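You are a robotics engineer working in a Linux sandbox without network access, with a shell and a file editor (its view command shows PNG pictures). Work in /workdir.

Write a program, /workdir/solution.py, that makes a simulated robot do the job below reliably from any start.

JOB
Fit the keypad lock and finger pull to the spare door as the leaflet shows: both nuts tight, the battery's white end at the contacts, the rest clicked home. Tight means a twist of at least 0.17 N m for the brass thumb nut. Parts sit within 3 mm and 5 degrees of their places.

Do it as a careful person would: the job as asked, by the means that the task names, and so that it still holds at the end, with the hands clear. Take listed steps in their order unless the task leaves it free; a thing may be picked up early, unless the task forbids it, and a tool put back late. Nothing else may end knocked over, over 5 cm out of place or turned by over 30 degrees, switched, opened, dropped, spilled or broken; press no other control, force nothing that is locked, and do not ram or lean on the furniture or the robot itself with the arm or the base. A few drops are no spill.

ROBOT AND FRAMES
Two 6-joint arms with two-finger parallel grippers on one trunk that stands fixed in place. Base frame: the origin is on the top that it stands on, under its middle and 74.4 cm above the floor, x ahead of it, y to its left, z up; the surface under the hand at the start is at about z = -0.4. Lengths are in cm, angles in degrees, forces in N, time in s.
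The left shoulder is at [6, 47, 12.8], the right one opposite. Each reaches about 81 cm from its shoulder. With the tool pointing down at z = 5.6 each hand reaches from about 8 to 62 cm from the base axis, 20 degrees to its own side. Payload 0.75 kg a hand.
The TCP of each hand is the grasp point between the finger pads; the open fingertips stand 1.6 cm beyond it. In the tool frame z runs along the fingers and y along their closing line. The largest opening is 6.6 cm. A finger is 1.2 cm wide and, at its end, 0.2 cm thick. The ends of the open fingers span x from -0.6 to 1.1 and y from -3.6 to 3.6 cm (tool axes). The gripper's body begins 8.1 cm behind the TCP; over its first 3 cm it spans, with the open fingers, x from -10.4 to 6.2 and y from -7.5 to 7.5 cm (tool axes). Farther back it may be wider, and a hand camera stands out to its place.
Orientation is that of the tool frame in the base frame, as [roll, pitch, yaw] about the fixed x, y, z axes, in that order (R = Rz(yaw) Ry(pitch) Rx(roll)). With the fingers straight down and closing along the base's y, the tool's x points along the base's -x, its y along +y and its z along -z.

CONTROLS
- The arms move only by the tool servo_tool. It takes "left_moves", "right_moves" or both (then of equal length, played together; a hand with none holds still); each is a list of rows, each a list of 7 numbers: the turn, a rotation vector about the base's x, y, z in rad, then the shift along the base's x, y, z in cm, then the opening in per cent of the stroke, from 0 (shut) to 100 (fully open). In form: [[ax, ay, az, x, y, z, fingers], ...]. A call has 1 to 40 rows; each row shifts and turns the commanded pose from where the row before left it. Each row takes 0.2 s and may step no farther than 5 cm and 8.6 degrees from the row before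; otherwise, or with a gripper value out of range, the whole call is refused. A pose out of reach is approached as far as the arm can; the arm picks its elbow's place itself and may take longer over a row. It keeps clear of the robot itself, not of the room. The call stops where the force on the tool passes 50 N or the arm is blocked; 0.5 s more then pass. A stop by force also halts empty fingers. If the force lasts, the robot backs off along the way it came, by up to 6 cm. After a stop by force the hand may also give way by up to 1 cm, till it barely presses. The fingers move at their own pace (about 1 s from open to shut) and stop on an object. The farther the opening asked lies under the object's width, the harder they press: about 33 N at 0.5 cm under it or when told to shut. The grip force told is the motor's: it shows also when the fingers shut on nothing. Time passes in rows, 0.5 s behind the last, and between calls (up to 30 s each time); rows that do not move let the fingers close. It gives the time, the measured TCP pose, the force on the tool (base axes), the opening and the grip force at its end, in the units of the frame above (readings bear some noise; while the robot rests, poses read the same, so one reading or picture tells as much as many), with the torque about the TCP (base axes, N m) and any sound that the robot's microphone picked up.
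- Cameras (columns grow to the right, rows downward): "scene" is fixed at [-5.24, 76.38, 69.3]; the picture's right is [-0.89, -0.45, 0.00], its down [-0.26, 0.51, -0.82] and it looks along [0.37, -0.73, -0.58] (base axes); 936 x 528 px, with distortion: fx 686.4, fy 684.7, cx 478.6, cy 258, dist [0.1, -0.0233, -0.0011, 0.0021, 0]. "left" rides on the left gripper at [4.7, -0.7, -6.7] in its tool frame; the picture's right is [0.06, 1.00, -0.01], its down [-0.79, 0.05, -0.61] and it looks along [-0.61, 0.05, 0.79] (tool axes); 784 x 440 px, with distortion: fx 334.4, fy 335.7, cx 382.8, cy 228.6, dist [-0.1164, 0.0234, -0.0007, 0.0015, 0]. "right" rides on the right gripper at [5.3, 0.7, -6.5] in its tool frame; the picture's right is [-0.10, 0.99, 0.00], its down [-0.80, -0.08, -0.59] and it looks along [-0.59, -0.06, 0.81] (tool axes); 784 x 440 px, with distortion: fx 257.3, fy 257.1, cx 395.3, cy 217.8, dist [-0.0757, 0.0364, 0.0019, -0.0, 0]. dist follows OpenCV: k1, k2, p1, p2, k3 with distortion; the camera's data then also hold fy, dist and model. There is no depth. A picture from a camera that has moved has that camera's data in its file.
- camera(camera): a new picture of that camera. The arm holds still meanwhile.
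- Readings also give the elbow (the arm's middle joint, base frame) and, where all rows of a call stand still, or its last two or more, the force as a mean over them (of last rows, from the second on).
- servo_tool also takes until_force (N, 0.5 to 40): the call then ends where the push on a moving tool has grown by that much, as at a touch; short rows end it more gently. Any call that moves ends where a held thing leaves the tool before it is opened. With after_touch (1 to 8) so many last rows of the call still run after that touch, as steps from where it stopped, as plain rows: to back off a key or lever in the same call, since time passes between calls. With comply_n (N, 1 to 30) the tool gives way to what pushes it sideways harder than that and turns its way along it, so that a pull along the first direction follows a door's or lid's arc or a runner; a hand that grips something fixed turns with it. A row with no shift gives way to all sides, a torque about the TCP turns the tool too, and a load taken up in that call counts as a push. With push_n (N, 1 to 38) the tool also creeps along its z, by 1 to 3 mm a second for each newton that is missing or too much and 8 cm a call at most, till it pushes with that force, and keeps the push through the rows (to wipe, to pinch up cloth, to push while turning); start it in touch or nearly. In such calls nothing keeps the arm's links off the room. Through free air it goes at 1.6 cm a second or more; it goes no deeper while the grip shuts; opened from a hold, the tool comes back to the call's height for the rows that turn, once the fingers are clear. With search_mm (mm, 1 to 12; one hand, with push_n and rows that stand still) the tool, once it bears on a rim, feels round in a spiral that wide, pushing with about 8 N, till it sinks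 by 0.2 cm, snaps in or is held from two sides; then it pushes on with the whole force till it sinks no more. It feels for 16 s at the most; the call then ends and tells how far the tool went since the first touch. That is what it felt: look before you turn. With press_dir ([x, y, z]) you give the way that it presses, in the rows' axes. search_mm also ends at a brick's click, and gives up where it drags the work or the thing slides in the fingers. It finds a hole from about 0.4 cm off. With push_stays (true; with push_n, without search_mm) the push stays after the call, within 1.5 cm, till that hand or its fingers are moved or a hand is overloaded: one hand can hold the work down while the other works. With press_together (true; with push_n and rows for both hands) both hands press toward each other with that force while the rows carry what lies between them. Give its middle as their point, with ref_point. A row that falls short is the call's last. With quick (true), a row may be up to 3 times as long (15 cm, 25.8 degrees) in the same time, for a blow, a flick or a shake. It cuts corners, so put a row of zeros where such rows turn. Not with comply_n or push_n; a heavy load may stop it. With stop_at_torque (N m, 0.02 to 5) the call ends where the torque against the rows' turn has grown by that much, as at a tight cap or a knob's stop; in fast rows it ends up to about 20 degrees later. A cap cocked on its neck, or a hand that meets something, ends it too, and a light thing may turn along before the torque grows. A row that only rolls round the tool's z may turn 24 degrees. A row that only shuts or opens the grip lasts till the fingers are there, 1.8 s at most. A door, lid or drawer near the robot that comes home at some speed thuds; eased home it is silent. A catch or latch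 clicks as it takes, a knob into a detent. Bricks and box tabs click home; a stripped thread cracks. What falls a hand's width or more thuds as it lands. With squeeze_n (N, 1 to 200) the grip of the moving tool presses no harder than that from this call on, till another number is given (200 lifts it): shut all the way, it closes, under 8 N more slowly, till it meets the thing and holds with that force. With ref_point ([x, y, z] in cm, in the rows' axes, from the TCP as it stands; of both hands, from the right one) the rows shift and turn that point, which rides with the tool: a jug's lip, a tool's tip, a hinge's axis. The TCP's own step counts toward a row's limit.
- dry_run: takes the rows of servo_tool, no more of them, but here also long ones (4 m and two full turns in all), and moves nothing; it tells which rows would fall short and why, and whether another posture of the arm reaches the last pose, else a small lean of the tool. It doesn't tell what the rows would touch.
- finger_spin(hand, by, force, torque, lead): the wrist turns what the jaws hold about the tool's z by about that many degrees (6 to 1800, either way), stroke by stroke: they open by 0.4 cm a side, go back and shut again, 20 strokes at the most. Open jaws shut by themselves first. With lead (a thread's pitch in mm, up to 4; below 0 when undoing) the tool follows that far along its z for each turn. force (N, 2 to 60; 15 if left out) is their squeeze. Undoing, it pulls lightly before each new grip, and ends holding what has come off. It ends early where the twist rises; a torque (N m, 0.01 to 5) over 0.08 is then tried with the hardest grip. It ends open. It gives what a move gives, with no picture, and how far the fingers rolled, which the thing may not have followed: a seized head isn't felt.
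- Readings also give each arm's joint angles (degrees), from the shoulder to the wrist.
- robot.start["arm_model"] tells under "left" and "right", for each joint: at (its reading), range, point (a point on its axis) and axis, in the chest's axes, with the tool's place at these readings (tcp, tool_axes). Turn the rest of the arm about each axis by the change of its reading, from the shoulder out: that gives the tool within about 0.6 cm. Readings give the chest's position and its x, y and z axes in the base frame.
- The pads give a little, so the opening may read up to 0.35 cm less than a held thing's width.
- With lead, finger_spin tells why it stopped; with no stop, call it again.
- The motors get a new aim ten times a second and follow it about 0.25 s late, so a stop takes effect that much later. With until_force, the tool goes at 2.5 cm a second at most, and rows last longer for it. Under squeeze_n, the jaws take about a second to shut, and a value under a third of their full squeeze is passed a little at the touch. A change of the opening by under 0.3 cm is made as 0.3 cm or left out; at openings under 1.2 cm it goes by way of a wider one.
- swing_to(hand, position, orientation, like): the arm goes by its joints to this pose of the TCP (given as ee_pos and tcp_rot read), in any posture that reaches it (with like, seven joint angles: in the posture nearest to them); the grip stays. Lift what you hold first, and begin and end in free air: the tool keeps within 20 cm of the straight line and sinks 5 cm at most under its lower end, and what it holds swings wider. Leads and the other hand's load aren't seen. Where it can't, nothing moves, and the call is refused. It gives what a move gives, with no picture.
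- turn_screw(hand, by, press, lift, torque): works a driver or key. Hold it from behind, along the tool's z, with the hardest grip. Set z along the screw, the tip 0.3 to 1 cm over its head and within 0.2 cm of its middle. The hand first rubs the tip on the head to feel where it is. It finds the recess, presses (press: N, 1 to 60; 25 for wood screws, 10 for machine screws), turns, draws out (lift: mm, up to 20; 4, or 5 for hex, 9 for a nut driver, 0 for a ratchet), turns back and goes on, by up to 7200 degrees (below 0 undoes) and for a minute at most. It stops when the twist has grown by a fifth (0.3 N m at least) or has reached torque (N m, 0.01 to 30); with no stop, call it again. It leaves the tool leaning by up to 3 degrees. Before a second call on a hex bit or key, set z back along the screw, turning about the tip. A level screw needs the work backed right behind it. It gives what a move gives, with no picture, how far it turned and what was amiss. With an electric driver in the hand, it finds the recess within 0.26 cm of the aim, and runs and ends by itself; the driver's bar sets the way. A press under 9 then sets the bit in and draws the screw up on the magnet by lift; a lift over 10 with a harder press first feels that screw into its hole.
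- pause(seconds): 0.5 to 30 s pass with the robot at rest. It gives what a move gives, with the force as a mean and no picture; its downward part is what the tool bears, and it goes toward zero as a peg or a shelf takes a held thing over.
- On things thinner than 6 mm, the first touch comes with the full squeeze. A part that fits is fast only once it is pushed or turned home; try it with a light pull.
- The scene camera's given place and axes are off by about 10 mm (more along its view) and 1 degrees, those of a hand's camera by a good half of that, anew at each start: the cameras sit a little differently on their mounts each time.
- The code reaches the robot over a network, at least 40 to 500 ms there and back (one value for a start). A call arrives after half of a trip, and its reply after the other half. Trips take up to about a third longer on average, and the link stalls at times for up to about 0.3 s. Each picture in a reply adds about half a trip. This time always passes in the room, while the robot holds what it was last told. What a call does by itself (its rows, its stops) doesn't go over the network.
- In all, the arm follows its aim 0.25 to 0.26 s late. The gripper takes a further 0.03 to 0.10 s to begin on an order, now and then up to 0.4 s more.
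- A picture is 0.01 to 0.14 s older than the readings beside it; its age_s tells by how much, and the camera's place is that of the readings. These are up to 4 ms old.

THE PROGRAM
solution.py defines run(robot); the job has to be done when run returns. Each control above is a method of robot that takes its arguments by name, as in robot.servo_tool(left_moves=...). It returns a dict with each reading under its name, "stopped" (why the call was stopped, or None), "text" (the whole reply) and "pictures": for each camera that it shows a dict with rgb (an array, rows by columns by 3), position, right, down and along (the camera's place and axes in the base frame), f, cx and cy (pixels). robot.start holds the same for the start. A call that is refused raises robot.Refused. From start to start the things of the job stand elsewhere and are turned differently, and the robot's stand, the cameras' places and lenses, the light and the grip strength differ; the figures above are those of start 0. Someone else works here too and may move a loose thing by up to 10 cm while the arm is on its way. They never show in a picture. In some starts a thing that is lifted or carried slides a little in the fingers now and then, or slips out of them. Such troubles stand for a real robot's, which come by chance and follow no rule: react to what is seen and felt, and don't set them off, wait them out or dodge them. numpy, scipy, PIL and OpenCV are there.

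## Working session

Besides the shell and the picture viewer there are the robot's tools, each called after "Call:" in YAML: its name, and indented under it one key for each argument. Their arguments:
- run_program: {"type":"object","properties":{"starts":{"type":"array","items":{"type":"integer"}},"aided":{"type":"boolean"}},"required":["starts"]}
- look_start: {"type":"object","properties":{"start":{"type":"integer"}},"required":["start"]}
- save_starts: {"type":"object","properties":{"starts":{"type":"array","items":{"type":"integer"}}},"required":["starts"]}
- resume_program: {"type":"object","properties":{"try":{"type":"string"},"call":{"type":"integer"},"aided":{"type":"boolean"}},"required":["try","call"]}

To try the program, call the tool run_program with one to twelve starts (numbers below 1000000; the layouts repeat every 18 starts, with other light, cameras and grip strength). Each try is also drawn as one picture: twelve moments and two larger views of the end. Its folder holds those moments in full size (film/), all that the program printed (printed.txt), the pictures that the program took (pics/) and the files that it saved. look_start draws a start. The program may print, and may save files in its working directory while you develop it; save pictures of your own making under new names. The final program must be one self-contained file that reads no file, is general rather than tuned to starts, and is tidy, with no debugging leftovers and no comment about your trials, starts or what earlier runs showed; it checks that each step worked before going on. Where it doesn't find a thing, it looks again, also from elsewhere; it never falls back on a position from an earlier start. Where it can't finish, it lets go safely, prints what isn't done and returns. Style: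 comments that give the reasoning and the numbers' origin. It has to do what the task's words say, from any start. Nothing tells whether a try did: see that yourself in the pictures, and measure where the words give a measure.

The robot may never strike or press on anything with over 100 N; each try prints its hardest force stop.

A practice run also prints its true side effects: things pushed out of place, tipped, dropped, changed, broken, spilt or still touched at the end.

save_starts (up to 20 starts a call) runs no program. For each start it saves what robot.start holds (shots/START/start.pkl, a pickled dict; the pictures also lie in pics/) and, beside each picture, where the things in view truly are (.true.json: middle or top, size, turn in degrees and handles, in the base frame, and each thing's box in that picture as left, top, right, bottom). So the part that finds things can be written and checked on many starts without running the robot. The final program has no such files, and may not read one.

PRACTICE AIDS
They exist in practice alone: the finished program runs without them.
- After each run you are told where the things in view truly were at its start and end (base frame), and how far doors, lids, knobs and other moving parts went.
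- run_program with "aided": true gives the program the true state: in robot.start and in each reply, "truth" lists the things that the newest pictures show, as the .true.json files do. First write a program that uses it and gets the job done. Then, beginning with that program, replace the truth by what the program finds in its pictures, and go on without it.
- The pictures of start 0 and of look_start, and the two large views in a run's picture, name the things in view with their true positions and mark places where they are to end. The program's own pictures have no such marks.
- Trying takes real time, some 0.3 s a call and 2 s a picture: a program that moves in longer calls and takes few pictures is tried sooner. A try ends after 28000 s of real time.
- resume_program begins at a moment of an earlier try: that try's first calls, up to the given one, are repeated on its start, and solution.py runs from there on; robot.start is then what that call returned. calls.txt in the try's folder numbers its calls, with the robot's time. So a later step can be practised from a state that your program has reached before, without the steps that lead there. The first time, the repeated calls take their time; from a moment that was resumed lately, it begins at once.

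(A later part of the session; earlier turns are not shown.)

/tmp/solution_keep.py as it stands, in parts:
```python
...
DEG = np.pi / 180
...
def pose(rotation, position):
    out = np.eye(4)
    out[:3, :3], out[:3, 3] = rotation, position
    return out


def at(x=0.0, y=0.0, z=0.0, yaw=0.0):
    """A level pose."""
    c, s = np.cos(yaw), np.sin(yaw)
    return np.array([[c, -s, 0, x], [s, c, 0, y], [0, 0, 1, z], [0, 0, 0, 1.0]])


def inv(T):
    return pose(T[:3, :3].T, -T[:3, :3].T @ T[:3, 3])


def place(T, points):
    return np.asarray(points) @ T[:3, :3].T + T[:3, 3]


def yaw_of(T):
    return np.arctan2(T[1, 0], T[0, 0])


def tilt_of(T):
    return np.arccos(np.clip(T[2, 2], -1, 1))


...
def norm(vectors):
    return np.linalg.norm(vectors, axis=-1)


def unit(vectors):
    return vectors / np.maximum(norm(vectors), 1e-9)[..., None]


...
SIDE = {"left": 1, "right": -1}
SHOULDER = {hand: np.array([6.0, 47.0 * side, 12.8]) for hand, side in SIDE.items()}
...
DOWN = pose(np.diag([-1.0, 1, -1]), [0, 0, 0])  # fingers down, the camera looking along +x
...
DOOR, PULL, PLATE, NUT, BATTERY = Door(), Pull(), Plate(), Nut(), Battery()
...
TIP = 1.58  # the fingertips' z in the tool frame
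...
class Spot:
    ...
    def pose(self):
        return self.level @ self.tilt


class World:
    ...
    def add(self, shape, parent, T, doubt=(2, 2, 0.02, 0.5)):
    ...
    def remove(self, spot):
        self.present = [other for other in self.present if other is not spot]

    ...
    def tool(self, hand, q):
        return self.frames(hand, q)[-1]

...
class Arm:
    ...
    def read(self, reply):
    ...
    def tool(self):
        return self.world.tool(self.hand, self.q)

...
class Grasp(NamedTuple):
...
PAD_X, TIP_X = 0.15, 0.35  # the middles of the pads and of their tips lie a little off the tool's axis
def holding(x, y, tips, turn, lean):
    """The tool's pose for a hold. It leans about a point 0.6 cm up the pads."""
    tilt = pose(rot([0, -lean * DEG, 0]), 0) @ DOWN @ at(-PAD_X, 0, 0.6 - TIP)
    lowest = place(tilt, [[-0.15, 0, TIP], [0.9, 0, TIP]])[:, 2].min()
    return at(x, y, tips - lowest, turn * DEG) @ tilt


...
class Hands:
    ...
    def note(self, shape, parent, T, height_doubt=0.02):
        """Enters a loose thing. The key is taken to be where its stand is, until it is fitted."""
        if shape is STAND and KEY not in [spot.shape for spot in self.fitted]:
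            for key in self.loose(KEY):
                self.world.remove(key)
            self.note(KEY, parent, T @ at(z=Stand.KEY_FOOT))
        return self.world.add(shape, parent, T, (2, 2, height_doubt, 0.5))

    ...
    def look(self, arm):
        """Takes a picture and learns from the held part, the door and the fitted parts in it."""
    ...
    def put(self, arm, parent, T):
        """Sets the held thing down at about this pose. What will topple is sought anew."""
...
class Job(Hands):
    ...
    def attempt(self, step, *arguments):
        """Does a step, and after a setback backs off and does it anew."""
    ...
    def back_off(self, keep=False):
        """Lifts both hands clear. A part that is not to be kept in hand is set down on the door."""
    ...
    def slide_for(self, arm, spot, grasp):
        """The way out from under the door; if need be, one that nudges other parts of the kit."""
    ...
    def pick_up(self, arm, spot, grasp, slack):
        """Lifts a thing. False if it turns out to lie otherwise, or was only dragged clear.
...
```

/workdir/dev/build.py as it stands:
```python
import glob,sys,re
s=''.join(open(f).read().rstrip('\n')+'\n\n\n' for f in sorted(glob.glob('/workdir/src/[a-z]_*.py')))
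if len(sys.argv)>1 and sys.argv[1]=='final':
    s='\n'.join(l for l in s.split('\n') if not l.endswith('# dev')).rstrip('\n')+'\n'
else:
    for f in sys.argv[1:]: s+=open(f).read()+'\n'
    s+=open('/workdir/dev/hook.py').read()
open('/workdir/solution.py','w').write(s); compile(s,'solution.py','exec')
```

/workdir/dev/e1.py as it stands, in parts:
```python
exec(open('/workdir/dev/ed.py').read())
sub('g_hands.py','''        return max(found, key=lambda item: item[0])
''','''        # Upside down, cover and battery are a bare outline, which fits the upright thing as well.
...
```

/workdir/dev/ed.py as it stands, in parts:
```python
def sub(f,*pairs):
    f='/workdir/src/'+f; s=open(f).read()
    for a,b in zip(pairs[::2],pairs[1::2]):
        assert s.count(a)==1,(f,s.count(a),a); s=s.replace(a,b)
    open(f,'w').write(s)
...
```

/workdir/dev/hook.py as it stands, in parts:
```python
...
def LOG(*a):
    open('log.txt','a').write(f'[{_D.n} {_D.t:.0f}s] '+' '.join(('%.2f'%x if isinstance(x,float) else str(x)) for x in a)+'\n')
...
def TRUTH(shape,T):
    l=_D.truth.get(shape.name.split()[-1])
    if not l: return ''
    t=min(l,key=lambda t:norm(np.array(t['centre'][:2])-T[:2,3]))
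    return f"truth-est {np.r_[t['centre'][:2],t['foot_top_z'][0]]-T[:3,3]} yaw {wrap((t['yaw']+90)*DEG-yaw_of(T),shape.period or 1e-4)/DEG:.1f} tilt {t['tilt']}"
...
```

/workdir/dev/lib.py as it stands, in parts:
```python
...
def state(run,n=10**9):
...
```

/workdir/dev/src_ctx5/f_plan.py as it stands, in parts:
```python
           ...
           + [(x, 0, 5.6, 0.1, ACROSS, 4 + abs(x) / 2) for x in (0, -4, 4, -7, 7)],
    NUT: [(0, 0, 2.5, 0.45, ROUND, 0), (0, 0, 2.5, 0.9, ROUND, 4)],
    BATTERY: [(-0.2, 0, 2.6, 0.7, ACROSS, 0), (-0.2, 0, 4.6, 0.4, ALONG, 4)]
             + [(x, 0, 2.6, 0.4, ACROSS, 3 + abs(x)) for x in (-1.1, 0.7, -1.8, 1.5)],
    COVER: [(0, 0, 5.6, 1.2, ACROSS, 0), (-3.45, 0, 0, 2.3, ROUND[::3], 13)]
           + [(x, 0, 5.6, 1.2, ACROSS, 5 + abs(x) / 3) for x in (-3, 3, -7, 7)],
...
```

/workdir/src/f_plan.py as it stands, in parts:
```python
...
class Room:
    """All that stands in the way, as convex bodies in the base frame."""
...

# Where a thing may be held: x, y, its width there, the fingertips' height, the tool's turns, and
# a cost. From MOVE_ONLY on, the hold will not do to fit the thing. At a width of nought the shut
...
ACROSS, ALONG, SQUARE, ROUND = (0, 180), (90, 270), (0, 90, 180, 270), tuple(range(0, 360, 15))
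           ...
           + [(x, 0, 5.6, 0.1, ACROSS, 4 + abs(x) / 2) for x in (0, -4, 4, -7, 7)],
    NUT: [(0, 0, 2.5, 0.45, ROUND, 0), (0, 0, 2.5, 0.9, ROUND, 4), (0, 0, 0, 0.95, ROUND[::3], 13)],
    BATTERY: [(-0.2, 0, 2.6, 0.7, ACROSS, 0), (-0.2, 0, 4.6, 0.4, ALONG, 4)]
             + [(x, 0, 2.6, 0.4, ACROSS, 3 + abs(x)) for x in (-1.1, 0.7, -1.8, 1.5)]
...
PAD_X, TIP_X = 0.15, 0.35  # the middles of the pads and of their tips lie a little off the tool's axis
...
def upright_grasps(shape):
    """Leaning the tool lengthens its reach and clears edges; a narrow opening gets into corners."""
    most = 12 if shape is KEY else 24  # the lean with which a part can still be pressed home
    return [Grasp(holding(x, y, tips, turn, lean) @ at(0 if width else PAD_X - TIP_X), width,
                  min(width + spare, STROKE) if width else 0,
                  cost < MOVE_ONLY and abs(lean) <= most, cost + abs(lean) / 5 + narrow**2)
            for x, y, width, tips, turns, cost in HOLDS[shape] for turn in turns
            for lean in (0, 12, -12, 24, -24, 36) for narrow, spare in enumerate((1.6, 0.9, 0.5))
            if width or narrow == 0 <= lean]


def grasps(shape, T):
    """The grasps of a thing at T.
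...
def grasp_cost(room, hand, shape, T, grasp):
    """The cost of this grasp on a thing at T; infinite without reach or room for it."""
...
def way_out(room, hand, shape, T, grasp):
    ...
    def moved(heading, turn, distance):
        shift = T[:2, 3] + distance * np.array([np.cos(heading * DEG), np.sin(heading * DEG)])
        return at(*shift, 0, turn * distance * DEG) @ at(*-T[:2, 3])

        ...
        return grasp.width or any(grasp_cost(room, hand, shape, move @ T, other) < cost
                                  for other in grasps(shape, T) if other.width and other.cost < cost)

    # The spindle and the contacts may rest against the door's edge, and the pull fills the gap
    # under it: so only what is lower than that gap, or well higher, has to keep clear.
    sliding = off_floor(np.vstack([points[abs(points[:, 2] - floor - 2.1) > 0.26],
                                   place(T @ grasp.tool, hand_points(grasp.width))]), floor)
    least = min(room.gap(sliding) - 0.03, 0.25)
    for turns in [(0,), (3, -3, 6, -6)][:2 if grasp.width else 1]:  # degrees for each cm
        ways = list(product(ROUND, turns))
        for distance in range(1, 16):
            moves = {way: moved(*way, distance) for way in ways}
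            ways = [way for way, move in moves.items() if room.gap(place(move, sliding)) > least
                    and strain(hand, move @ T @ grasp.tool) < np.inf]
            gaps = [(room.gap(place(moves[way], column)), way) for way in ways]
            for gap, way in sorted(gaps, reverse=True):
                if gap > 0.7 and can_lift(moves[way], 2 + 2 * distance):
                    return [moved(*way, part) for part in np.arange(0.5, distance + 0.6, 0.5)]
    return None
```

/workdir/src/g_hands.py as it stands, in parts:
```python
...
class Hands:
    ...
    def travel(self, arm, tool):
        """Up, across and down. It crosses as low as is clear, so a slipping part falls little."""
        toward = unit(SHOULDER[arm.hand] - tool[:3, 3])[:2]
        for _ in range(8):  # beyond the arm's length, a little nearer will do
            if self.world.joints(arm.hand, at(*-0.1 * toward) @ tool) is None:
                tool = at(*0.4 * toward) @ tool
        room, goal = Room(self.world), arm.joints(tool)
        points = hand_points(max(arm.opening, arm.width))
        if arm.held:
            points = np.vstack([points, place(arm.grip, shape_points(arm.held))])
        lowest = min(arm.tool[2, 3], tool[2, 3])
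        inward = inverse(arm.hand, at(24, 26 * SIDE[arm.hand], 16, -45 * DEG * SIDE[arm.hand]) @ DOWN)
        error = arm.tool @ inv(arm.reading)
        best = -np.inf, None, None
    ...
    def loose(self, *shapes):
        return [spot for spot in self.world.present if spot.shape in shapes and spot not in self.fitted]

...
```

```bash
cd /workdir; cp -r src dev/src_ctx10; cat dev/ed.py; python - <<'E'
exec(open('/workdir/dev/ed.py').read())
sub('f_plan.py',
"""    NUT: [(0, 0, 2.5, 0.45, ROUND, 0), (0, 0, 2.5, 0.9, ROUND, 4), (0, 0, 0, 0.95, ROUND[::3], 13)],
""",
"""    NUT: [(0, 0, 2.5, 0.45, ROUND, 0), (0, 0, 2.5, 0.9, ROUND, 4)]
         + [(*off * toward(turn), 0, 0.95, (turn,), 12 + 8 * off**2)
            for turn in ROUND[::2] for off in (0, 0.4, -0.4, 0.8, -0.8, 1.1, -1.1)],
""",
"""            if width or narrow == 0 <= lean]
""",
"""            if width or narrow == 0 <= lean <= 36 * (shape is not NUT)]  # it tips under a corner
""",
"""        shift = T[:2, 3] + distance * np.array([np.cos(heading * DEG), np.sin(heading * DEG)])
""",
"""        shift = T[:2, 3] + distance * toward(heading)
""",
"""    for turns in [(0,), (3, -3, 6, -6)][:2 if grasp.width else 1]:  # degrees for each cm
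        ways = list(product(ROUND, turns))
""",
"""    # A dragged nut tips up instead of sliding if the fingertips go well ahead of its middle.
    ahead = (place(T @ grasp.tool, [TIP_X, 0, TIP]) - T[:3, 3])[:2] * (shape is NUT and not grasp.width)
    headings = [heading for heading in ROUND if ahead @ toward(heading) < 0.2]
    for turns in [(0,), (3, -3, 6, -6)][:2 if grasp.width else 1]:  # degrees for each cm
        ways = list(product(headings, turns))
""",
"""# Where a thing may be held:""",
"""def toward(degrees):
    return np.array([np.cos(degrees * DEG), np.sin(degrees * DEG)])


# Where a thing may be held:""")
sub('g_hands.py',"        toward = unit(SHOULDER[arm.hand] - tool[:3, 3])[:2]","        nearer = unit(SHOULDER[arm.hand] - tool[:3, 3])[:2]",
"at(*-0.1 * toward)","at(*-0.1 * nearer)","at(*0.4 * toward)","at(*0.4 * nearer)")
E
grep -n "toward\b" src/*.py | grep -v "#\|\"\"\"" ; cat > /tmp/t.py <<'E'
exec(open('/workdir/dev/lib.py').read())
for run,n,P in (('058_start139',70,((0,0),(0.1,0.3),(0.2,0.6),(0.4,0.9),(0.5,1.2),(0.5,1.5))),('055_start60',70,((0,0),))):
  J=state(run,n); D=J.world.door.pose
  print(run,[place(inv(D),s.pose[:3,3]) for s in J.loose(NUT)], yaw_of(D)/DEG)
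  for sp in J.loose(NUT):
    l0=place(inv(D),sp.pose[:3,3])
    if run[-3:]=='139' and l0[0]>-10: continue
    for dx,dy in P:
      J.world.remove(sp); p=place(D,l0+[dx,dy,0]); sp=J.world.add(NUT,J.world.bench,at(*p))
      t=time.time(); room=Room(J.world,[sp]); c=sorted([(grasp_cost(room,h,NUT,sp.pose,g),h,g) for h in SIDE for i,g in enumerate(grasps(NUT,sp.pose))],key=lambda x:x[0])
      c=[x for x in c if x[0]<np.inf]; print(l0+[dx,dy,0],len(c),round(time.time()-t,1)); k=0
      for cost,h,g in c[:60]:
        s=J.slide_for(J.arms[h],sp,g)
        if s is not None:
            tl=inv(D)@sp.pose@g.tool
            print('   %.1f'%cost,h,'w',g.width,'yaw %.0f lean %.0f'%(yaw_of(tl@DOWN)/DEG,tilt_of(tl@DOWN)/DEG),'off',(place(tl,[TIP_X,0,TIP])-l0-[dx,dy,0])[:2],'slide',s and (inv(D)@s[-1]@sp.pose)[:2,3]-(l0+[dx,dy,0])[:2]); k+=1
            if k>3: break
E
python /tmp/t.py
```

```text
def sub(f,*pairs):
    f='/workdir/src/'+f; s=open(f).read()
    for a,b in zip(pairs[::2],pairs[1::2]):
        assert s.count(a)==1,(f,s.count(a),a); s=s.replace(a,b)
    open(f,'w').write(s)
def between(f,a,b,new):
    f='/workdir/src/'+f; s=open(f).read(); assert s.count(a)==1,(f,s.count(a),a); i=s.index(a); j=s.index(b,i+1) if b else len(s)
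    open(f,'w').write(s[:i]+new+s[j:])
src/b_shapes.py:187:    def green_toward(self, points, eye):
src/d_world.py:181:            green = np.hstack([BATTERY.green_toward(place(inv(T), points), place(inv(T), eye))
src/f_plan.py:65:def toward(degrees):
src/f_plan.py:82:         + [(*off * toward(turn), 0, 0.95, (turn,), 12 + 8 * off**2)
src/f_plan.py:119:    One that has fallen over is taken at a slant toward its foot: the hand then turns it up by
src/f_plan.py:198:        shift = T[:2, 3] + distance * toward(heading)
src/f_plan.py:212:    headings = [heading for heading in ROUND if ahead @ toward(heading) < 0.2]
058_start139 [array([ -0.29, -34.53,  -3.8 ]), array([-17.  , -24.73,  -3.8 ])] -7.725306153533139
[-17.   -24.73  -3.8 ] 147 0.7
   16.1 right w 2.5 yaw 53 lean 12 off [-0.04 -0.06] slide [-0.95 -2.31]
   16.1 right w 2.5 yaw 53 lean 24 off [0.04 0.05] slide [-0.95 -2.31]
   17.1 right w 0 yaw -82 lean 0 off [ 0.05 -0.4 ] slide [-1.98 -1.53]
   17.7 right w 2.5 yaw 53 lean 12 off [-0.04 -0.06] slide [-0.95 -2.31]
[-16.9  -24.43  -3.8 ] 89 0.5
   19.7 right w 2.5 yaw 53 lean 12 off [-0.04 -0.06] slide [-0.95 -2.31]
   20.6 right w 2.5 yaw 68 lean 12 off [-0.03 -0.07] slide [-0.95 -2.31]
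   20.7 right w 2.5 yaw 53 lean 12 off [-0.04 -0.06] slide [-0.95 -2.31]
   20.7 right w 2.5 yaw 53 lean 24 off [0.04 0.05] slide [-0.95 -2.31]
[-16.8  -24.13  -3.8 ] 48 0.5
   22.1 right w 0 yaw -82 lean 0 off [ 0.11 -0.79] slide [-4.46 -0.6 ]
   22.2 right w 2.5 yaw 68 lean 12 off [-0.03 -0.07] slide [-0.95 -2.31]
   24.3 right w 2.5 yaw 53 lean 12 off [-0.04 -0.06] slide [-0.95 -2.31]
   25.3 right w 2.5 yaw 53 lean 12 off [-0.04 -0.06] slide [-0.95 -2.31]
[-16.6  -23.83  -3.8 ] 11 0.5
   26.7 right w 0 yaw -82 lean 0 off [ 0.15 -1.09] slide [-4.46 -0.6 ]
   31.3 right w 0 yaw -82 lean 0 off [ 0.11 -0.79] slide [-4.46 -0.6 ]
   31.4 right w 2.5 yaw 68 lean 12 off [-0.03 -0.07] slide [-1.33 -3.24]
   32.0 right w 2.5 yaw 53 lean 24 off [0.04 0.05] slide [-1.33 -3.24]
[-16.5  -23.53  -3.8 ] 4 0.5
   35.9 right w 2.5 yaw 53 lean 24 off [0.04 0.05] slide [-1.33 -3.24]
   35.9 right w 0 yaw -82 lean 0 off [ 0.15 -1.09] slide [-4.46 -0.6 ]
   36.0 right w 2.5 yaw 68 lean 12 off [-0.03 -0.07] slide [-1.33 -3.24]
   44.8 right w 0 yaw -82 lean 0 off [ 0.11 -0.79] slide [-4.46 -0.6 ]
[-16.5  -23.23  -3.8 ] 2 0.5
   35.9 right w 2.5 yaw 53 lean 24 off [0.04 0.05] slide [-1.33 -3.24]
   49.5 right w 0 yaw -82 lean 0 off [ 0.15 -1.09] slide [-4.46 -0.6 ]
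055_start60 [array([-29.3 , -15.84,  -3.8 ]), array([-17.12, -25.42,  -3.8 ])] -7.6060510327446496
[-29.3  -15.84  -3.8 ] 767 0.5
   0.0 right w 2.5 yaw 98 lean 0 off [ 0.03 -0.2 ] slide []
   0.0 right w 2.5 yaw 113 lean 0 off [ 0.08 -0.18] slide []
   0.0 right w 2.5 yaw 83 lean 0 off [-0.03 -0.2 ] slide []
   0.1 right w 2.5 yaw 128 lean 0 off [ 0.12 -0.16] slide []
[-17.12 -25.42  -3.8 ] 220 0.5
   13.5 right w 2.5 yaw 53 lean 12 off [-0.04 -0.06] slide []
   13.5 right w 2.5 yaw 83 lean 0 off [-0.03 -0.2 ] slide []
   13.7 right w 2.5 yaw 83 lean 12 off [-0.01 -0.07] slide []
   14.1 right w 2.5 yaw 53 lean 12 off [-0.04 -0.06] slide []
```

```bash
cd /workdir; cat dev/hook.py | head -60; cat > dev/dragtest.py <<'E'
_gc=grasp_cost; _force=[True]
def grasp_cost(room,hand,shape,T,grasp):
    import sys
    return _gc(room,hand,shape,T,grasp)+60*bool(grasp.width and _force[0] and sys._getframe(1).f_code.co_name=='choose')
_draw=Job.draw_out
def _d(self,arm,spot,grasp,slide):
    _force[0]=False; was=spot.pose; r=_draw(self,arm,spot,grasp,slide); self.look(arm)
    LOG('DRAG planned',(slide[-1]@was-was)[:2,3],'off',place(grasp.tool,[TIP_X,0,TIP])[:2],TRUTH(NUT,was)); return r
Job.draw_out=_d
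def _a(self):
    self.attempt(self.survey)
    door=self.world.door
    nuts=sorted(self.loose(NUT),key=lambda s:norm(place(inv(door.pose),s.pose[:3,3])[:2]-[-17,-24]))
    self.world.remove(nuts[0]); self.note(NUT,nuts[0].parent,nuts[0].pose)
    LOG('== thumb nut')
    arm=self.attempt(self.fetch,NUT,[at(24,-29,0,t) for t in (0,1,2,3,4,5)])
    self.put(arm,self.world.bench,self.world.bench.pose@at(20,-30))
    for off,head in ((0.8,76),(1.1,-80),(0.4,60)):
        spot=self.loose(NUT)[-1]; t=round(-yaw_of(spot.pose)/DEG)+60
        g=Grasp(holding(*-off*toward(t),0.95,t,0)@at(PAD_X-TIP_X),0,0,False,0)
        self.slide_for=lambda *a:[at(*-d*toward(60+head)) for d in np.arange(0.5,4.1,0.5)]
        try: self.pick_up(arm,spot,g,50)
        except Setback as e: LOG('!!',str(e)); self.back_off()
        if not self.loose(NUT): break
    yield 0
Job.assemble=_a
E
python dev/build.py dev/dragtest.py
```

```text
import pickle as _pk, time as _tm, traceback as _tb
np.set_printoptions(precision=2,suppress=True,linewidth=200)
class _D: n=0; t=0; log=[]; views=[]; truth={}; job=None; states=[]
def LOG(*a):
    open('log.txt','a').write(f'[{_D.n} {_D.t:.0f}s] '+' '.join(('%.2f'%x if isinstance(x,float) else str(x)) for x in a)+'\n')
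def VIEW(v):
    v.n=_D.n; _D.views.append(dict(n=_D.n,hand=v.hand,joints=v.joints,width=v.width,holding=[(type(s).__name__,g) for s,g in v.holding],lens={k:x for k,x in v.lens.items() if k!='rgb'},truth=_D.now))
    if _D.job is not None and v.hand in _D.job.world.mounts:
        w=_D.job.world; _D.views[-1].update(camera=w.camera(v),mount=w.mounts[v.hand],present=[(type(s.shape).__name__,s.pose) for s in w.present])
def TRUTH(shape,T):
    l=_D.truth.get(shape.name.split()[-1])
    if not l: return ''
    t=min(l,key=lambda t:norm(np.array(t['centre'][:2])-T[:2,3]))
    return f"truth-est {np.r_[t['centre'][:2],t['foot_top_z'][0]]-T[:3,3]} yaw {wrap((t['yaw']+90)*DEG-yaw_of(T),shape.period or 1e-4)/DEG:.1f} tilt {t['tilt']}"
def TW(T):
    t=to_twist(T); return f'{t[3:]} r{(t[:3]/DEG).round(1)}'
class _R:
    def __init__(s,r): s._r=r; s.start=r.start; s.Refused=r.Refused; s._k=set(r.start)|{'taken'}
    def __getattr__(s,n):
        def f(**a):
            _D.n+=1; r=getattr(s._r,n)(**a); _D.t=r.get('t',_D.t); _D.now=r.get('truth',[])
            o={}
            for t in _D.now: o.setdefault(t['name'].split()[-1],[]).append(t)
            _D.truth.update(o)
            _D.log.append((_D.n,n,a,{k:v for k,v in r.items() if k not in('pictures',)}))
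            x=[l for l in r['text'].split('\n') if l and not l.startswith(('t:','left_','right_','chest ','taken','stops so far')) and 'allow a turn' not in l]
            if x and n!='camera' and 'every row' not in x[0]: LOG('      >',n,{k:v for k,v in a.items() if 'moves' not in k},' | '.join(x)[:400])
            return r
        return f
_run=run
def run(robot):
    try: _run(_R(robot))
    except Exception: LOG(_tb.format_exc()); raise
    finally: LOG('cpu',_tm.process_time()); _pk.dump(dict(log=_D.log,views=_D.views),open('dev.pkl','wb'))
```

Call:
run_program:
  starts: [139,121,103,85,67,49]
  aided: true

```text
start 139: the program ran to its end; ended at 301 s after 199 calls; force stops 0; side effects: none; picture: runs/063_start139/film.png
truly, at the start (base frame, cm): lock plate middle [35.0, 24.1, 1.6], turned 22.0 degrees; blue finger pull middle [40.4, -38.3, 0.4], turned 22.0 degrees; brass thumb nut middle [20.2, -19.4, 0.1], turned 154.0 degrees; brass thumb nut middle [35.5, -31.2, 0.1], turned 25.0 degrees; green block battery middle [36.2, -22.7, 0.2], turned 166.0 degrees; keypad cover middle [43.2, 44.0, 0.9], turned -147.0 degrees; silver lock knob middle [53.6, 23.1, 0.6], turned -125.0 degrees; red master key middle [26.8, -40.6, 2.0], turned 72.0 degrees; key stand middle [26.8, -40.6, 0.3], turned -108.0 degrees; keypad lock leaflet middle [72.2, 10.0, 13.3], turned -99.0 degrees
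truly, at the end (base frame, cm): lock plate middle [35.0, 24.1, 1.6], turned 22.0 degrees; blue finger pull middle [40.4, -38.3, 0.4], turned 22.0 degrees; brass thumb nut middle [21.3, -33.4, 0.1], turned 154.0 degrees; brass thumb nut middle [35.5, -31.2, 0.1], turned 25.0 degrees; green block battery middle [36.2, -22.7, 0.2], turned 166.0 degrees; keypad cover middle [43.2, 44.0, 0.9], turned -147.0 degrees; silver lock knob middle [53.6, 23.1, 0.6], turned -125.0 degrees; red master key middle [26.8, -40.6, 2.0], turned 72.0 degrees; key stand middle [26.8, -40.6, 0.3], turned -108.0 degrees
Not done: lock plate, near nut, far nut, battery, keypad cover, knob, key, key stand back in its place.

start 121: the program ran to its end; ended at 321 s after 197 calls; force stops 0; side effects: none; picture: runs/063_start121/film.png
truly, at the start (base frame, cm): lock plate middle [35.0, 24.1, 1.6], turned 22.0 degrees; blue finger pull middle [40.4, -38.3, 0.4], turned 22.0 degrees; brass thumb nut middle [20.2, -19.4, 0.1], turned 154.0 degrees; brass thumb nut middle [35.5, -31.2, 0.1], turned 25.0 degrees; green block battery middle [36.2, -22.7, 0.2], turned 166.0 degrees; keypad cover middle [43.2, 44.0, 0.9], turned -147.0 degrees; silver lock knob middle [53.6, 23.1, 0.6], turned -125.0 degrees; red master key middle [26.8, -40.6, 2.0], turned 72.0 degrees; key stand middle [26.8, -40.6, 0.3], turned -108.0 degrees; keypad lock leaflet middle [72.2, 10.0, 13.3], turned -99.0 degrees
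truly, at the end (base frame, cm): lock plate middle [35.0, 24.1, 1.6], turned 22.0 degrees; blue finger pull middle [40.4, -38.3, 0.4], turned 22.0 degrees; brass thumb nut middle [20.8, -33.9, 0.1], turned 161.0 degrees; brass thumb nut middle [35.5, -31.2, 0.1], turned 25.0 degrees; green block battery middle [36.2, -22.7, 0.2], turned 166.0 degrees; keypad cover middle [43.2, 44.0, 0.9], turned -147.0 degrees; silver lock knob middle [53.6, 23.1, 0.6], turned -125.0 degrees; red master key middle [26.8, -40.6, 2.0], turned 72.0 degrees; key stand middle [26.8, -40.6, 0.3], turned -108.0 degrees
Not done: lock plate, near nut, far nut, battery, keypad cover, knob, key, key stand back in its place.

start 103: the program ran to its end; ended at 314 s after 200 calls; force stops 0; side effects: none; picture: runs/063_start103/film.png
truly, at the start (base frame, cm): lock plate middle [35.0, 24.1, 1.6], turned 22.0 degrees; blue finger pull middle [40.4, -38.3, 0.4], turned 22.0 degrees; brass thumb nut middle [20.2, -19.4, 0.1], turned 154.0 degrees; brass thumb nut middle [35.5, -31.2, 0.1], turned 25.0 degrees; green block battery middle [36.3, -22.7, 0.2], turned 166.0 degrees; keypad cover middle [43.1, 44.0, 0.9], turned -147.0 degrees; silver lock knob middle [53.6, 23.2, 0.6], turned -125.0 degrees; red master key middle [26.8, -40.6, 2.0], turned 72.0 degrees; key stand middle [26.8, -40.6, 0.3], turned -108.0 degrees
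truly, at the end (base frame, cm): lock plate middle [35.0, 24.1, 1.6], turned 22.0 degrees; blue finger pull middle [40.4, -38.3, 0.4], turned 22.0 degrees; brass thumb nut middle [20.9, -33.5, 0.1], turned 152.0 degrees; brass thumb nut middle [35.5, -31.2, 0.1], turned 25.0 degrees; green block battery middle [36.3, -22.7, 0.2], turned 166.0 degrees; keypad cover middle [43.1, 44.0, 0.9], turned -147.0 degrees; silver lock knob middle [53.6, 23.2, 0.6], turned -125.0 degrees; red master key middle [26.8, -40.6, 2.0], turned 72.0 degrees; key stand middle [26.8, -40.6, 0.3], turned -108.0 degrees
Not done: lock plate, near nut, far nut, battery, keypad cover, knob, key, key stand back in its place.

start 85: the program ran to its end; ended at 336 s after 201 calls; force stops 0; side effects: none; picture: runs/063_start85/film.png
truly, at the start (base frame, cm): lock plate middle [35.0, 24.1, 1.6], turned 22.0 degrees; blue finger pull middle [40.4, -38.3, 0.4], turned 22.0 degrees; brass thumb nut middle [20.2, -19.4, 0.1], turned 154.0 degrees; brass thumb nut middle [35.5, -31.2, 0.1], turned 25.0 degrees; green block battery middle [36.2, -22.7, 0.2], turned 166.0 degrees; keypad cover middle [43.2, 44.0, 0.9], turned -147.0 degrees; silver lock knob middle [53.6, 23.1, 0.6], turned -125.0 degrees; red master key middle [26.8, -40.6, 2.0], turned 72.0 degrees; key stand middle [26.8, -40.6, 0.3], turned -108.0 degrees; keypad lock leaflet middle [72.2, 10.0, 13.3], turned -99.0 degrees
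truly, at the end (base frame, cm): lock plate middle [35.0, 24.1, 1.6], turned 22.0 degrees; blue finger pull middle [40.4, -38.3, 0.4], turned 22.0 degrees; brass thumb nut middle [21.3, -33.4, 0.1], turned 159.0 degrees; brass thumb nut middle [35.5, -31.2, 0.1], turned 25.0 degrees; green block battery middle [36.2, -22.7, 0.2], turned 166.0 degrees; keypad cover middle [43.2, 44.0, 0.9], turned -147.0 degrees; silver lock knob middle [53.6, 23.1, 0.6], turned -125.0 degrees; red master key middle [26.8, -40.6, 2.0], turned 72.0 degrees; key stand middle [26.8, -40.6, 0.3], turned -108.0 degrees
Not done: lock plate, near nut, far nut, battery, keypad cover, knob, key, key stand back in its place.

start 67: the program ran to its end; ended at 305 s after 197 calls; force stops 0; side effects: none; picture: runs/063_start67/film.png
truly, at the start (base frame, cm): lock plate middle [35.0, 24.1, 1.6], turned 22.0 degrees; blue finger pull middle [40.4, -38.3, 0.4], turned 22.0 degrees; brass thumb nut middle [20.2, -19.4, 0.1], turned 154.0 degrees; brass thumb nut middle [35.5, -31.2, 0.1], turned 25.0 degrees; green block battery middle [36.3, -22.7, 0.2], turned 166.0 degrees; keypad cover middle [43.1, 44.0, 0.9], turned -147.0 degrees; silver lock knob middle [53.6, 23.2, 0.6], turned -125.0 degrees; red master key middle [26.8, -40.6, 2.0], turned 72.0 degrees; key stand middle [26.8, -40.6, 0.3], turned -108.0 degrees; keypad lock leaflet middle [72.2, 10.0, 13.3], turned -98.0 degrees
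truly, at the end (base frame, cm): lock plate middle [35.0, 24.1, 1.6], turned 22.0 degrees; blue finger pull middle [40.4, -38.3, 0.4], turned 22.0 degrees; brass thumb nut middle [21.2, -33.9, 0.1], turned 163.0 degrees; brass thumb nut middle [35.5, -31.2, 0.1], turned 25.0 degrees; green block battery middle [36.3, -22.7, 0.2], turned 166.0 degrees; keypad cover middle [43.1, 44.0, 0.9], turned -147.0 degrees; silver lock knob middle [53.6, 23.2, 0.6], turned -125.0 degrees; red master key middle [26.8, -40.6, 2.0], turned 72.0 degrees; key stand middle [26.8, -40.6, 0.3], turned -108.0 degrees
Not done: lock plate, near nut, far nut, battery, keypad cover, knob, key, key stand back in its place.

start 49: the program ran to its end; ended at 366 s after 200 calls; force stops 0; side effects: none; picture: runs/063_start49/film.png
truly, at the start (base frame, cm): lock plate middle [35.0, 24.1, 1.6], turned 22.0 degrees; blue finger pull middle [40.4, -38.3, 0.4], turned 22.0 degrees; brass thumb nut middle [20.2, -19.4, 0.1], turned 154.0 degrees; brass thumb nut middle [35.5, -31.2, 0.1], turned 25.0 degrees; green block battery middle [36.2, -22.7, 0.2], turned 166.0 degrees; keypad cover middle [43.2, 44.0, 0.9], turned -147.0 degrees; silver lock knob middle [53.6, 23.1, 0.6], turned -125.0 degrees; red master key middle [26.8, -40.6, 2.0], turned 72.0 degrees; key stand middle [26.8, -40.6, 0.3], turned -108.0 degrees; keypad lock leaflet middle [72.2, 10.0, 13.3], turned -99.0 degrees
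truly, at the end (base frame, cm): lock plate middle [35.0, 24.1, 1.6], turned 22.0 degrees; blue finger pull middle [40.4, -38.3, 0.4], turned 22.0 degrees; brass thumb nut middle [21.8, -33.5, 0.1], turned 156.0 degrees; brass thumb nut middle [35.5, -31.2, 0.1], turned 25.0 degrees; green block battery middle [36.2, -22.7, 0.2], turned 166.0 degrees; keypad cover middle [43.2, 44.0, 0.9], turned -147.0 degrees; silver lock knob middle [53.6, 23.1, 0.6], turned -125.0 degrees; red master key middle [26.8, -40.6, 2.0], turned 72.0 degrees; key stand middle [26.8, -40.6, 0.3], turned -108.0 degrees
Not done: lock plate, near nut, far nut, battery, keypad cover, knob, key, key stand back in its place.
```

```bash
cd /workdir; for r in runs/063_*; do echo $r; grep "DRAG\|!!\|at grasp\|fetch\|hover" $r/log.txt | cut -c1-130; done
```

```text
runs/063_start103
[64 109s]  fetch thumb nut right False [ 20.39 -19.51  -0.27] [-0.   -0.75  2.53] r[ -0.  -0. -90.]
[73 153s]    hover 40 0.95 [0.11 0.01 0.04] r[0.3 0.2 0. ]
[76 157s]    hover 36 0.86 [0.01 0.05 0.06] r[ 0.2  0.6 -0. ]
[82 164s]    at grasp [ 0.05  0.08 -0.23] r[-0.4 -0.  -0.6] [ 0.3 -2.  13.2] truth-est [-0.4   0.09 -0.18] yaw 0.0 tilt 0
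[92 174s] DRAG planned [-3.38 -0.91] off [-0.  -0.4] truth-est [-3.22 -0.71 -0.19] yaw 0.0 tilt 0
[93 174s]  fetch thumb nut right True [ 17.89 -20.04  -0.41] [0.08 0.13 2.03] r[ 0.  0. 60.]
[102 192s]    hover 60 0.87 [ 0.02  0.04 -0.13] r[0.  0.2 0. ]
[105 196s]    hover 61 0.88 [ 0.01  0.01 -0.06] r[ 0.1  0.1 -0. ]
[108 200s]    at grasp [-0.06  0.02 -0.05] r[-0.1  0.  -0.2] [-0.9  0.1  1.8] truth-est [-0.26  0.14  0.06] yaw 0.0 tilt 0
[133 232s]    hover 13 0.87 [-0.03 -0.02 -0.01] r[0. 0. 0.]
[137 236s]    at grasp [-0.05  0.05 -0.44] r[ 0.   0.2 -0.6] [-3.5 -3.2 18.6] truth-est [-0.29  0.12  0.04] yaw 0.0 tilt 0
[147 247s] DRAG planned [ 2.88 -2.78] off [-0.4  -0.69] truth-est [ 2.21 -1.97  0.04] yaw 0.0 tilt 0
[155 256s]    hover 14 0.74 [-0.09  0.05  0.01] r[-0.  0.  0.]
[158 260s]    hover 11 0.85 [ 0.03 -0.03  0.01] r[0. 0. 0.]
[161 264s]    at grasp [ 0.1  -0.05 -0.45] r[-0.1  0.  -0.5] [-1.4 -1.4 14.9] truth-est [-0.25  0.11  0.01] yaw -0.0 tilt 0
[171 275s] DRAG planned [-3.76  1.37] off [-0.55 -0.95] truth-est [-3.55  1.61  0.01] yaw -0.0 tilt 0
[179 284s]    hover 35 0.85 [-0.01 -0.02 -0.01] r[ 0. -0.  0.]
[183 291s]    hover 17 0.68 [ 0.01 -0.03  0.  ] r[-0.  -0.1  0. ]
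[186 295s]    at grasp [-0.02  0.03 -0.48] r[-0.5 -0.1  0.3] [-1.3 -1.8 14.8] truth-est [-0.34  0.12  0.04] yaw 0.0 tilt 0
[196 306s] DRAG planned [ 2.   -3.46] off [-0.2  -0.35] truth-est [ 1.56 -2.99  0.03] yaw -0.0 tilt 0
runs/063_start121
[65 114s]  fetch thumb nut right False [ 20.54 -19.66  -0.84] [-0.   -0.75  2.53] r[ -0.  -0. -90.]
[73 155s]    hover 45 0.94 [-0.02 -0.15 -0.16] r[ 0.5  0.1 -0. ]
[76 159s]    hover 46 0.98 [-0.02 -0.04 -0.08] r[ 0.3  0.2 -0. ]
[81 165s]    at grasp [ 0.29  0.16 -0.44] r[-0.4  0.7 -0.6] [-1.6 -2.5 16.5] truth-est [-0.15  0.64 -0.2 ] yaw -0.0 tilt 1
[91 176s] DRAG planned [-3.38 -0.91] off [-0.  -0.4] truth-est [-3.16 -0.45 -0.09] yaw 0.0 tilt 0
[92 176s]  fetch thumb nut right True [ 17.67 -20.51  -0.51] [0.08 0.13 2.03] r[ 0.  0. 60.]
[102 197s]    hover 57 0.83 [-0.04  0.01 -0.02] r[-0.  -0.1  0. ]
[105 201s]    at grasp [ 0.05 -0.04 -0.04] r[-0.2  0.  -0.1] [0.  1.1 2.1] truth-est [-0.84  0.38 -0.04] yaw 0.0 tilt 0
[131 236s]    hover 21 0.88 [-0.04 -0.04  0.19] r[0.  0.1 0. ]
[134 240s]    at grasp [-0.16  0.04 -0.52] r[ 0.3 -0.5 -0.5] [-0.9  0.9  8.8] truth-est [-0.31  0.5  -0.17] yaw 0.0 tilt 1
[144 252s] DRAG planned [ 2.88 -2.78] off [-0.4  -0.69] truth-est [ 2.4  -2.46 -0.12] yaw 0.0 tilt 0
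[152 261s]    hover 16 0.84 [0.01 0.05 0.04] r[-0.  0.  0.]
[156 268s]    hover 15 0.79 [-0.05  0.01  0.07] r[ 0.   0.1 -0. ]
[159 272s]    at grasp [-0.09 -0.   -0.57] r[-0.2 -0.1 -0.2] [-2.1 -1.9 12.8] truth-est [-0.11  0.46 -0.2 ] yaw 0.0 tilt 1
[169 284s] DRAG planned [-3.76  1.37] off [-0.55 -0.95] truth-est [-3.8   1.65 -0.11] yaw 0.0 tilt 0
[177 293s]    hover 30 0.79 [-0.03  0.03  0.07] r[ 0.1  0.  -0. ]
[180 297s]    hover 31 0.82 [-0.02 -0.    0.02] r[0.1 0.1 0. ]
[183 301s]    at grasp [-0.14  0.06 -0.54] r[-0.4 -0.3 -0.7] [-0.7  1.   8.8] truth-est [-0.24  0.49 -0.19] yaw -0.0 tilt 1
[193 313s] DRAG planned [ 2.   -3.46] off [-0.2  -0.35] truth-est [ 1.77 -3.02 -0.1 ] yaw 0.0 tilt 0
runs/063_start139
[64 106s]  fetch thumb nut right False [ 20.5  -19.65  -0.78] [-0.   -0.75  2.53] r[ -0.  -0. -90.]
[73 149s]    hover 43 0.96 [0.01 0.01 0.06] r[0.3 0.3 0. ]
[76 153s]    hover 44 0.96 [-0.   -0.04 -0.06] r[ 0.3  0.2 -0. ]
[81 158s]    at grasp [-0.07  0.06 -0.33] r[ 0.3 -0.1 -0.3] [-2.7 -4.9 14.2] truth-est [-0.33  0.18  0.07] yaw 0.0 tilt 0
[91 168s] DRAG planned [-3.38 -0.91] off [-0.  -0.4] truth-est [-2.93 -0.22  0.07] yaw 0.0 tilt 0
[92 168s]  fetch thumb nut right True [ 17.86 -20.1   -0.67] [0.08 0.13 2.03] r[ 0.  0. 60.]
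[103 187s]    hover 55 0.80 [-0.05  0.03 -0.16] r[ 0.1 -0.2 -0. ]
[106 190s]    at grasp [-0.01 -0.03 -0.07] r[-0.6  0.1  0.3] [-0.1  0.9  0.8] truth-est [-0.26  0.11  0.08] yaw -0.0 tilt 0
[131 221s]    hover 18 0.72 [-0.07 -0.    0.08] r[0.1 0.2 0. ]
[134 225s]    hover 16 0.67 [-0.05  0.    0.02] r[ 0.1  0.2 -0. ]
[137 228s]    at grasp [ 0.07  0.01 -0.56] r[-0.1  0.1 -0.1] [-2.9 -4.3 17.6] truth-est [-0.37  0.26  0.07] yaw 0.0 tilt 0
[147 239s] DRAG planned [ 2.88 -2.78] off [-0.4  -0.69] truth-est [ 2.33 -1.84  0.07] yaw 0.0 tilt 0
[155 247s]    hover 18 0.82 [-0.01  0.02  0.08] r[0.1 0.1 0. ]
[158 252s]    hover 13 0.68 [-0.04  0.02 -0.01] r[ 0.1  0.1 -0. ]
[161 255s]    at grasp [-0.03 -0.01 -0.58] r[-0.1 -0.   0.1] [-1.3 -0.5 11. ] truth-est [-0.31  0.34  0.1 ] yaw -0.0 tilt 0
[171 265s] DRAG planned [-3.76  1.37] off [-0.55 -0.95] truth-est [-3.41  1.83  0.1 ] yaw 0.0 tilt 0
[179 274s]    hover 32 0.76 [-0.02 -0.05  0.05] r[ 0.2  0.2 -0. ]
[182 278s]    hover 19 0.58 [ 0.03  0.04 -0.02] r[-0.  -0.1 -0. ]
[185 282s]    at grasp [-0.01 -0.07 -0.59] r[-0.1 -0.  -0.3] [-1.6 -2.2 15.4] truth-est [-0.43  0.39  0.1 ] yaw 0.0 tilt 0
[195 292s] DRAG planned [ 2.   -3.46] off [-0.2  -0.35] truth-est [ 1.48 -2.72  0.1 ] yaw 0.0 tilt 0
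runs/063_start49
[64 127s]  fetch thumb nut right False [ 20.39 -19.66  -0.42] [-0.   -0.75  2.53] r[ -0.  -0. -90.]
[72 170s]    hover 46 0.98 [0.01 0.05 0.1 ] r[-0.  -0.3 -0. ]
[75 175s]    hover 41 0.98 [ 0.01 -0.04 -0.07] r[ 0.1 -0.1 -0. ]
[80 183s]    at grasp [ 0.49  0.1  -0.49] r[-0.7  1.3 -0.4] [ 0.5  2.1 14.2] truth-est [-0.08  0.63 -0.19] yaw -0.0 tilt 1
[90 196s] DRAG planned [-3.38 -0.91] off [-0.  -0.4] truth-est [-3.07 -0.67 -0.09] yaw 0.0 tilt 0
[91 196s]  fetch thumb nut right True [ 17.6  -20.51  -0.51] [0.08 0.13 2.03] r[ 0.  0. 60.]
[100 216s]    hover 59 0.86 [-0.04  0.03 -0.  ] r[ 0.  -0.3 -0. ]
[103 221s]    at grasp [ 0.08  0.03 -0.01] r[-0.2  0.1 -0.8] [-1.3  0.3  2.2] truth-est [-0.14  0.2  -0.  ] yaw 0.0 tilt 0
[128 258s]    hover 20 0.77 [-0.11 -0.01  0.23] r[-0.1 -0.  -0. ]
[131 263s]    hover 19 0.79 [-0.05 -0.04  0.19] r[-0.1 -0.  -0. ]
[135 270s]    at grasp [-0.39 -0.02 -0.5 ] r[-0.1 -1.1 -0.5] [-1.1 -0.4 15.4] truth-est [ 0.09  0.51 -0.14] yaw 0.0 tilt 1
[145 283s] DRAG planned [ 2.88 -2.78] off [-0.4  -0.69] truth-est [ 2.69 -2.49 -0.04] yaw -0.0 tilt 0
[153 294s]    hover 18 0.82 [-0.07 -0.04  0.19] r[-0.1 -0.   0. ]
[157 302s]    hover 17 0.85 [-0.02 -0.05  0.18] r[-0.   0.1 -0. ]
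[161 308s]    at grasp [-0.3  -0.19 -0.44] r[ 0.3 -0.8 -0.1] [-0.6  0.5 14.1] truth-est [ 0.19  0.49 -0.16] yaw -0.0 tilt 2
[171 321s] DRAG planned [-3.76  1.37] off [-0.55 -0.95] truth-est [-3.31  1.89 -0.07] yaw -0.0 tilt 0
[179 333s]    hover 40 0.89 [-0.03 -0.02  0.  ] r[ 0.  -0.1 -0. ]
[182 338s]    hover 30 0.86 [-0.05 -0.02  0.12] r[-0.  -0.1 -0. ]
[186 344s]    at grasp [-0.3  -0.05 -0.44] r[ 0.  -1.1 -0.5] [-3.2 -0.7 19.2] truth-est [ 0.01  0.49 -0.17] yaw 0.0 tilt 1
[196 357s] DRAG planned [ 2.   -3.46] off [-0.21 -0.34] truth-est [ 2.01 -2.81 -0.07] yaw 0.0 tilt 0
runs/063_start67
[64 109s]  fetch thumb nut right False [ 20.5 -19.8  -0.5] [-0.   -0.75  2.53] r[ -0.  -0. -90.]
[72 150s]    hover 49 0.94 [0.03 0.04 0.12] r[0.2 0.  0. ]
[77 155s]    at grasp [ 0.19  0.09 -0.39] r[-0.4  1.6 -0.3] [-1.4 -2.7 16.3] truth-est [-0.32  0.48 -0.18] yaw -0.0 tilt 0
[87 166s] DRAG planned [-3.38 -0.91] off [-0.  -0.4] truth-est [-3.02 -0.22 -0.08] yaw 0.0 tilt 0
[88 166s]  fetch thumb nut right True [ 17.85 -20.51  -0.52] [0.08 0.13 2.03] r[ 0.  0. 60.]
[98 184s]    hover 57 0.83 [ 0.   -0.01  0.  ] r[0.1 0.  0. ]
[101 188s]    hover 58 0.84 [ 0.01  0.04 -0.03] r[-0.  -0.2 -0. ]
[104 192s]    at grasp [ 0.07 -0.04 -0.04] r[-0.   0.  -0.2] [0.5 0.8 3.4] truth-est [-0.22  0.32  0.04] yaw -0.0 tilt 0
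[129 223s]    hover 18 0.72 [-0.08 -0.04  0.17] r[0.  0.1 0. ]
[132 227s]    hover 17 0.63 [-0.   -0.    0.05] r[0.1 0.2 0. ]
[135 231s]    at grasp [ 0.06 -0.06 -0.51] r[ 0.1 -0.2 -0.1] [-1.  -1.  11.4] truth-est [-0.26  0.2   0.02] yaw -0.0 tilt 0
[145 242s] DRAG planned [ 2.88 -2.78] off [-0.4  -0.69] truth-est [ 2.34 -2.4   0.02] yaw -0.0 tilt 0
[153 250s]    hover 16 0.70 [-0.06 -0.02  0.09] r[0.  0.1 0. ]
[156 255s]    hover 15 0.68 [-0.02  0.03  0.01] r[ 0.   0.1 -0. ]
[159 258s]    at grasp [ 0.   -0.05 -0.52] r[ 0.1  0.1 -0.1] [-0.3 -1.  10.8] truth-est [-0.26  0.21  0.01] yaw 0.0 tilt 0
[169 269s] DRAG planned [-3.76  1.37] off [-0.55 -0.95] truth-est [-3.65  1.61  0.01] yaw -0.0 tilt 0
[177 278s]    hover 43 0.84 [ 0.02  0.03 -0.04] r[0.  0.1 0. ]
[180 282s]    hover 27 0.75 [ 0.01 -0.   -0.01] r[ 0. -0. -0.]
[183 286s]    at grasp [ 0.03 -0.01 -0.53] r[-0.1  0.1 -0.1] [ 0.  -0.4 11. ] truth-est [-0.39  0.22  0.08] yaw 0.0 tilt 0
[193 297s] DRAG planned [ 2.   -3.46] off [-0.2  -0.35] truth-est [ 1.61 -2.88  0.07] yaw -0.0 tilt 0
runs/063_start85
[64 116s]  fetch thumb nut right False [ 20.39 -19.51  -0.25] [-0.   -0.75  2.53] r[ -0.  -0. -90.]
[72 158s]    hover 42 0.93 [ 0.02 -0.03 -0.05] r[ 0.3 -0.1 -0. ]
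[75 163s]    hover 43 0.98 [-0.01 -0.   -0.01] r[ 0.1 -0.1 -0. ]
[79 169s]    at grasp [ 0.11  0.02 -0.45] r[ 0.1  0.5 -0.2] [-0.8 -1.8 15. ] truth-est [-0.19  0.28 -0.14] yaw 0.0 tilt 0
[89 180s] DRAG planned [-3.38 -0.91] off [-0.  -0.4] truth-est [-2.89 -0.52 -0.14] yaw -0.0 tilt 0
[90 180s]  fetch thumb nut right True [ 17.81 -20.31  -0.47] [0.08 0.13 2.03] r[ 0.  0. 60.]
[99 198s]    hover 60 0.87 [ 0.01 -0.01 -0.03] r[-0.1 -0.2 -0. ]
[102 203s]    hover 58 0.84 [-0.   -0.   -0.02] r[-0.1 -0.2 -0. ]
[105 207s]    at grasp [ 0.06 -0.02 -0.02] r[-0.2  0.2 -0.1] [-0.4  1.3  2.6] truth-est [-0.17  0.25 -0.01] yaw 0.0 tilt 0
[130 241s]    hover 18 0.75 [-0.08  0.02  0.24] r[-0.1  0.  -0. ]
[133 246s]    hover 18 0.72 [-0.07 -0.04  0.18] r[-0.   0.1 -0. ]
[137 251s]    at grasp [-0.22  0.04 -0.42] r[-0.2 -0.5 -0.2] [-3.5 -2.3 21.2] truth-est [-0.17  0.16  0.09] yaw -0.0 tilt 0
[147 263s] DRAG planned [ 2.88 -2.78] off [-0.4  -0.69] truth-est [ 2.33 -2.14  0.07] yaw -0.0 tilt 0
[155 273s]    hover 16 0.73 [-0.1  -0.06  0.18] r[-0.1 -0.   0. ]
[158 277s]    hover 17 0.81 [ 0.04 -0.01  0.09] r[-0.1 -0.  -0. ]
[161 282s]    at grasp [ 0.05  0.07 -0.45] r[-0.1  0.  -0.4] [-0.5 -1.1 10.5] truth-est [-0.26  0.09  0.03] yaw -0.0 tilt 0
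[171 294s] DRAG planned [-3.76  1.37] off [-0.55 -0.95] truth-est [-3.66  1.49  0.02] yaw 0.0 tilt 0
[179 303s]    hover 32 0.82 [-0.11 -0.04  0.12] r[ 0.1 -0.  -0. ]
[183 311s]    hover 18 0.67 [-0.02 -0.03  0.11] r[-0.   0.1  0. ]
[187 316s]    at grasp [-0.07  0.02 -0.37] r[-0.2 -0.2 -0.4] [-4.5 -2.1 19.4] truth-est [-0.34  0.05 -0.  ] yaw 0.0 tilt 0
[197 328s] DRAG planned [ 2.   -3.46] off [-0.2  -0.35] truth-est [ 1.76 -2.94 -0.01] yaw 0.0 tilt 0
```

```bash
cd /workdir; grep -i "plate\|door\|found" runs/058_start142/log.txt runs/058_start124/log.txt | cut -c1-200; sed -n 1,45p src/a_geom.py
```

```text
runs/058_start142/log.txt:[63 115s] door [39.75  8.65  3.8  -0.  ] 0.03 13
runs/058_start142/log.txt:[63 115s] lock plate 0.36 (array([59.9, 33.5]), 'truth-est [-20.8  -24.6   -0.23] yaw 91.9 tilt 0')
runs/058_start142/log.txt:[63 115s] lock plate 0.87 (array([38.9,  8.7]), 'truth-est [ 0.2   0.2  -0.23] yaw -1.9 tilt 0')
runs/058_start124/log.txt:[63 108s] door [39.69  8.53  3.8  -0.  ] -0.15 13
runs/058_start124/log.txt:[63 108s] lock plate 0.38 (array([58.5, 37.3]), 'truth-est [-19.4  -28.4   -0.05] yaw -91.9 tilt 0')
runs/058_start124/log.txt:[63 108s] lock plate 0.91 (array([39.1,  8.7]), 'truth-est [ 0.    0.2  -0.05] yaw 1.9 tilt 0')
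"""Fits the keypad lock and the finger pull to the spare door.

The leaflet's order is: finger pull, lock plate, two thumb nuts, battery, keypad cover, knob, key.

Each part is found by fitting a model of its edges to the hand cameras' pictures. The same fits tell
how far the soft arms are from where their motors read them, which brings a held part to within a
millimetre of its seat. The rest is done by feel: a part is lowered lightly until it passes the
seat's mouth, pressed until its catch is heard, and then measured where it sits. A part that slips,
falls or is moved is sought again, set upright if need be, and fitted anew.

Lengths are in cm, forces in N and angles in rad, unless a line says otherwise.
"""

import re
from contextlib import suppress
from functools import lru_cache, partial
from itertools import accumulate, cycle, product
from typing import NamedTuple

import cv2
import numpy as np
from scipy.linalg import block_diag
from scipy.ndimage import gaussian_filter1d
from scipy.spatial.transform import Rotation

# ------------------------------------------------------------------------------------------
# Poses: 4 x 4 matrices in cm. A small change of pose is a twist (turn in rad, shift in cm).
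# ------------------------------------------------------------------------------------------

DEG = np.pi / 180
UP = np.array([0.0, 0.0, 1.0])


def rot(vector):
    return cv2.Rodrigues(np.asarray(vector, float))[0]


def rotvec(matrix):
    return Rotation.from_matrix(matrix).as_rotvec()


def pose(rotation, position):
    out = np.eye(4)
    out[:3, :3], out[:3, 3] = rotation, position
    return out
```

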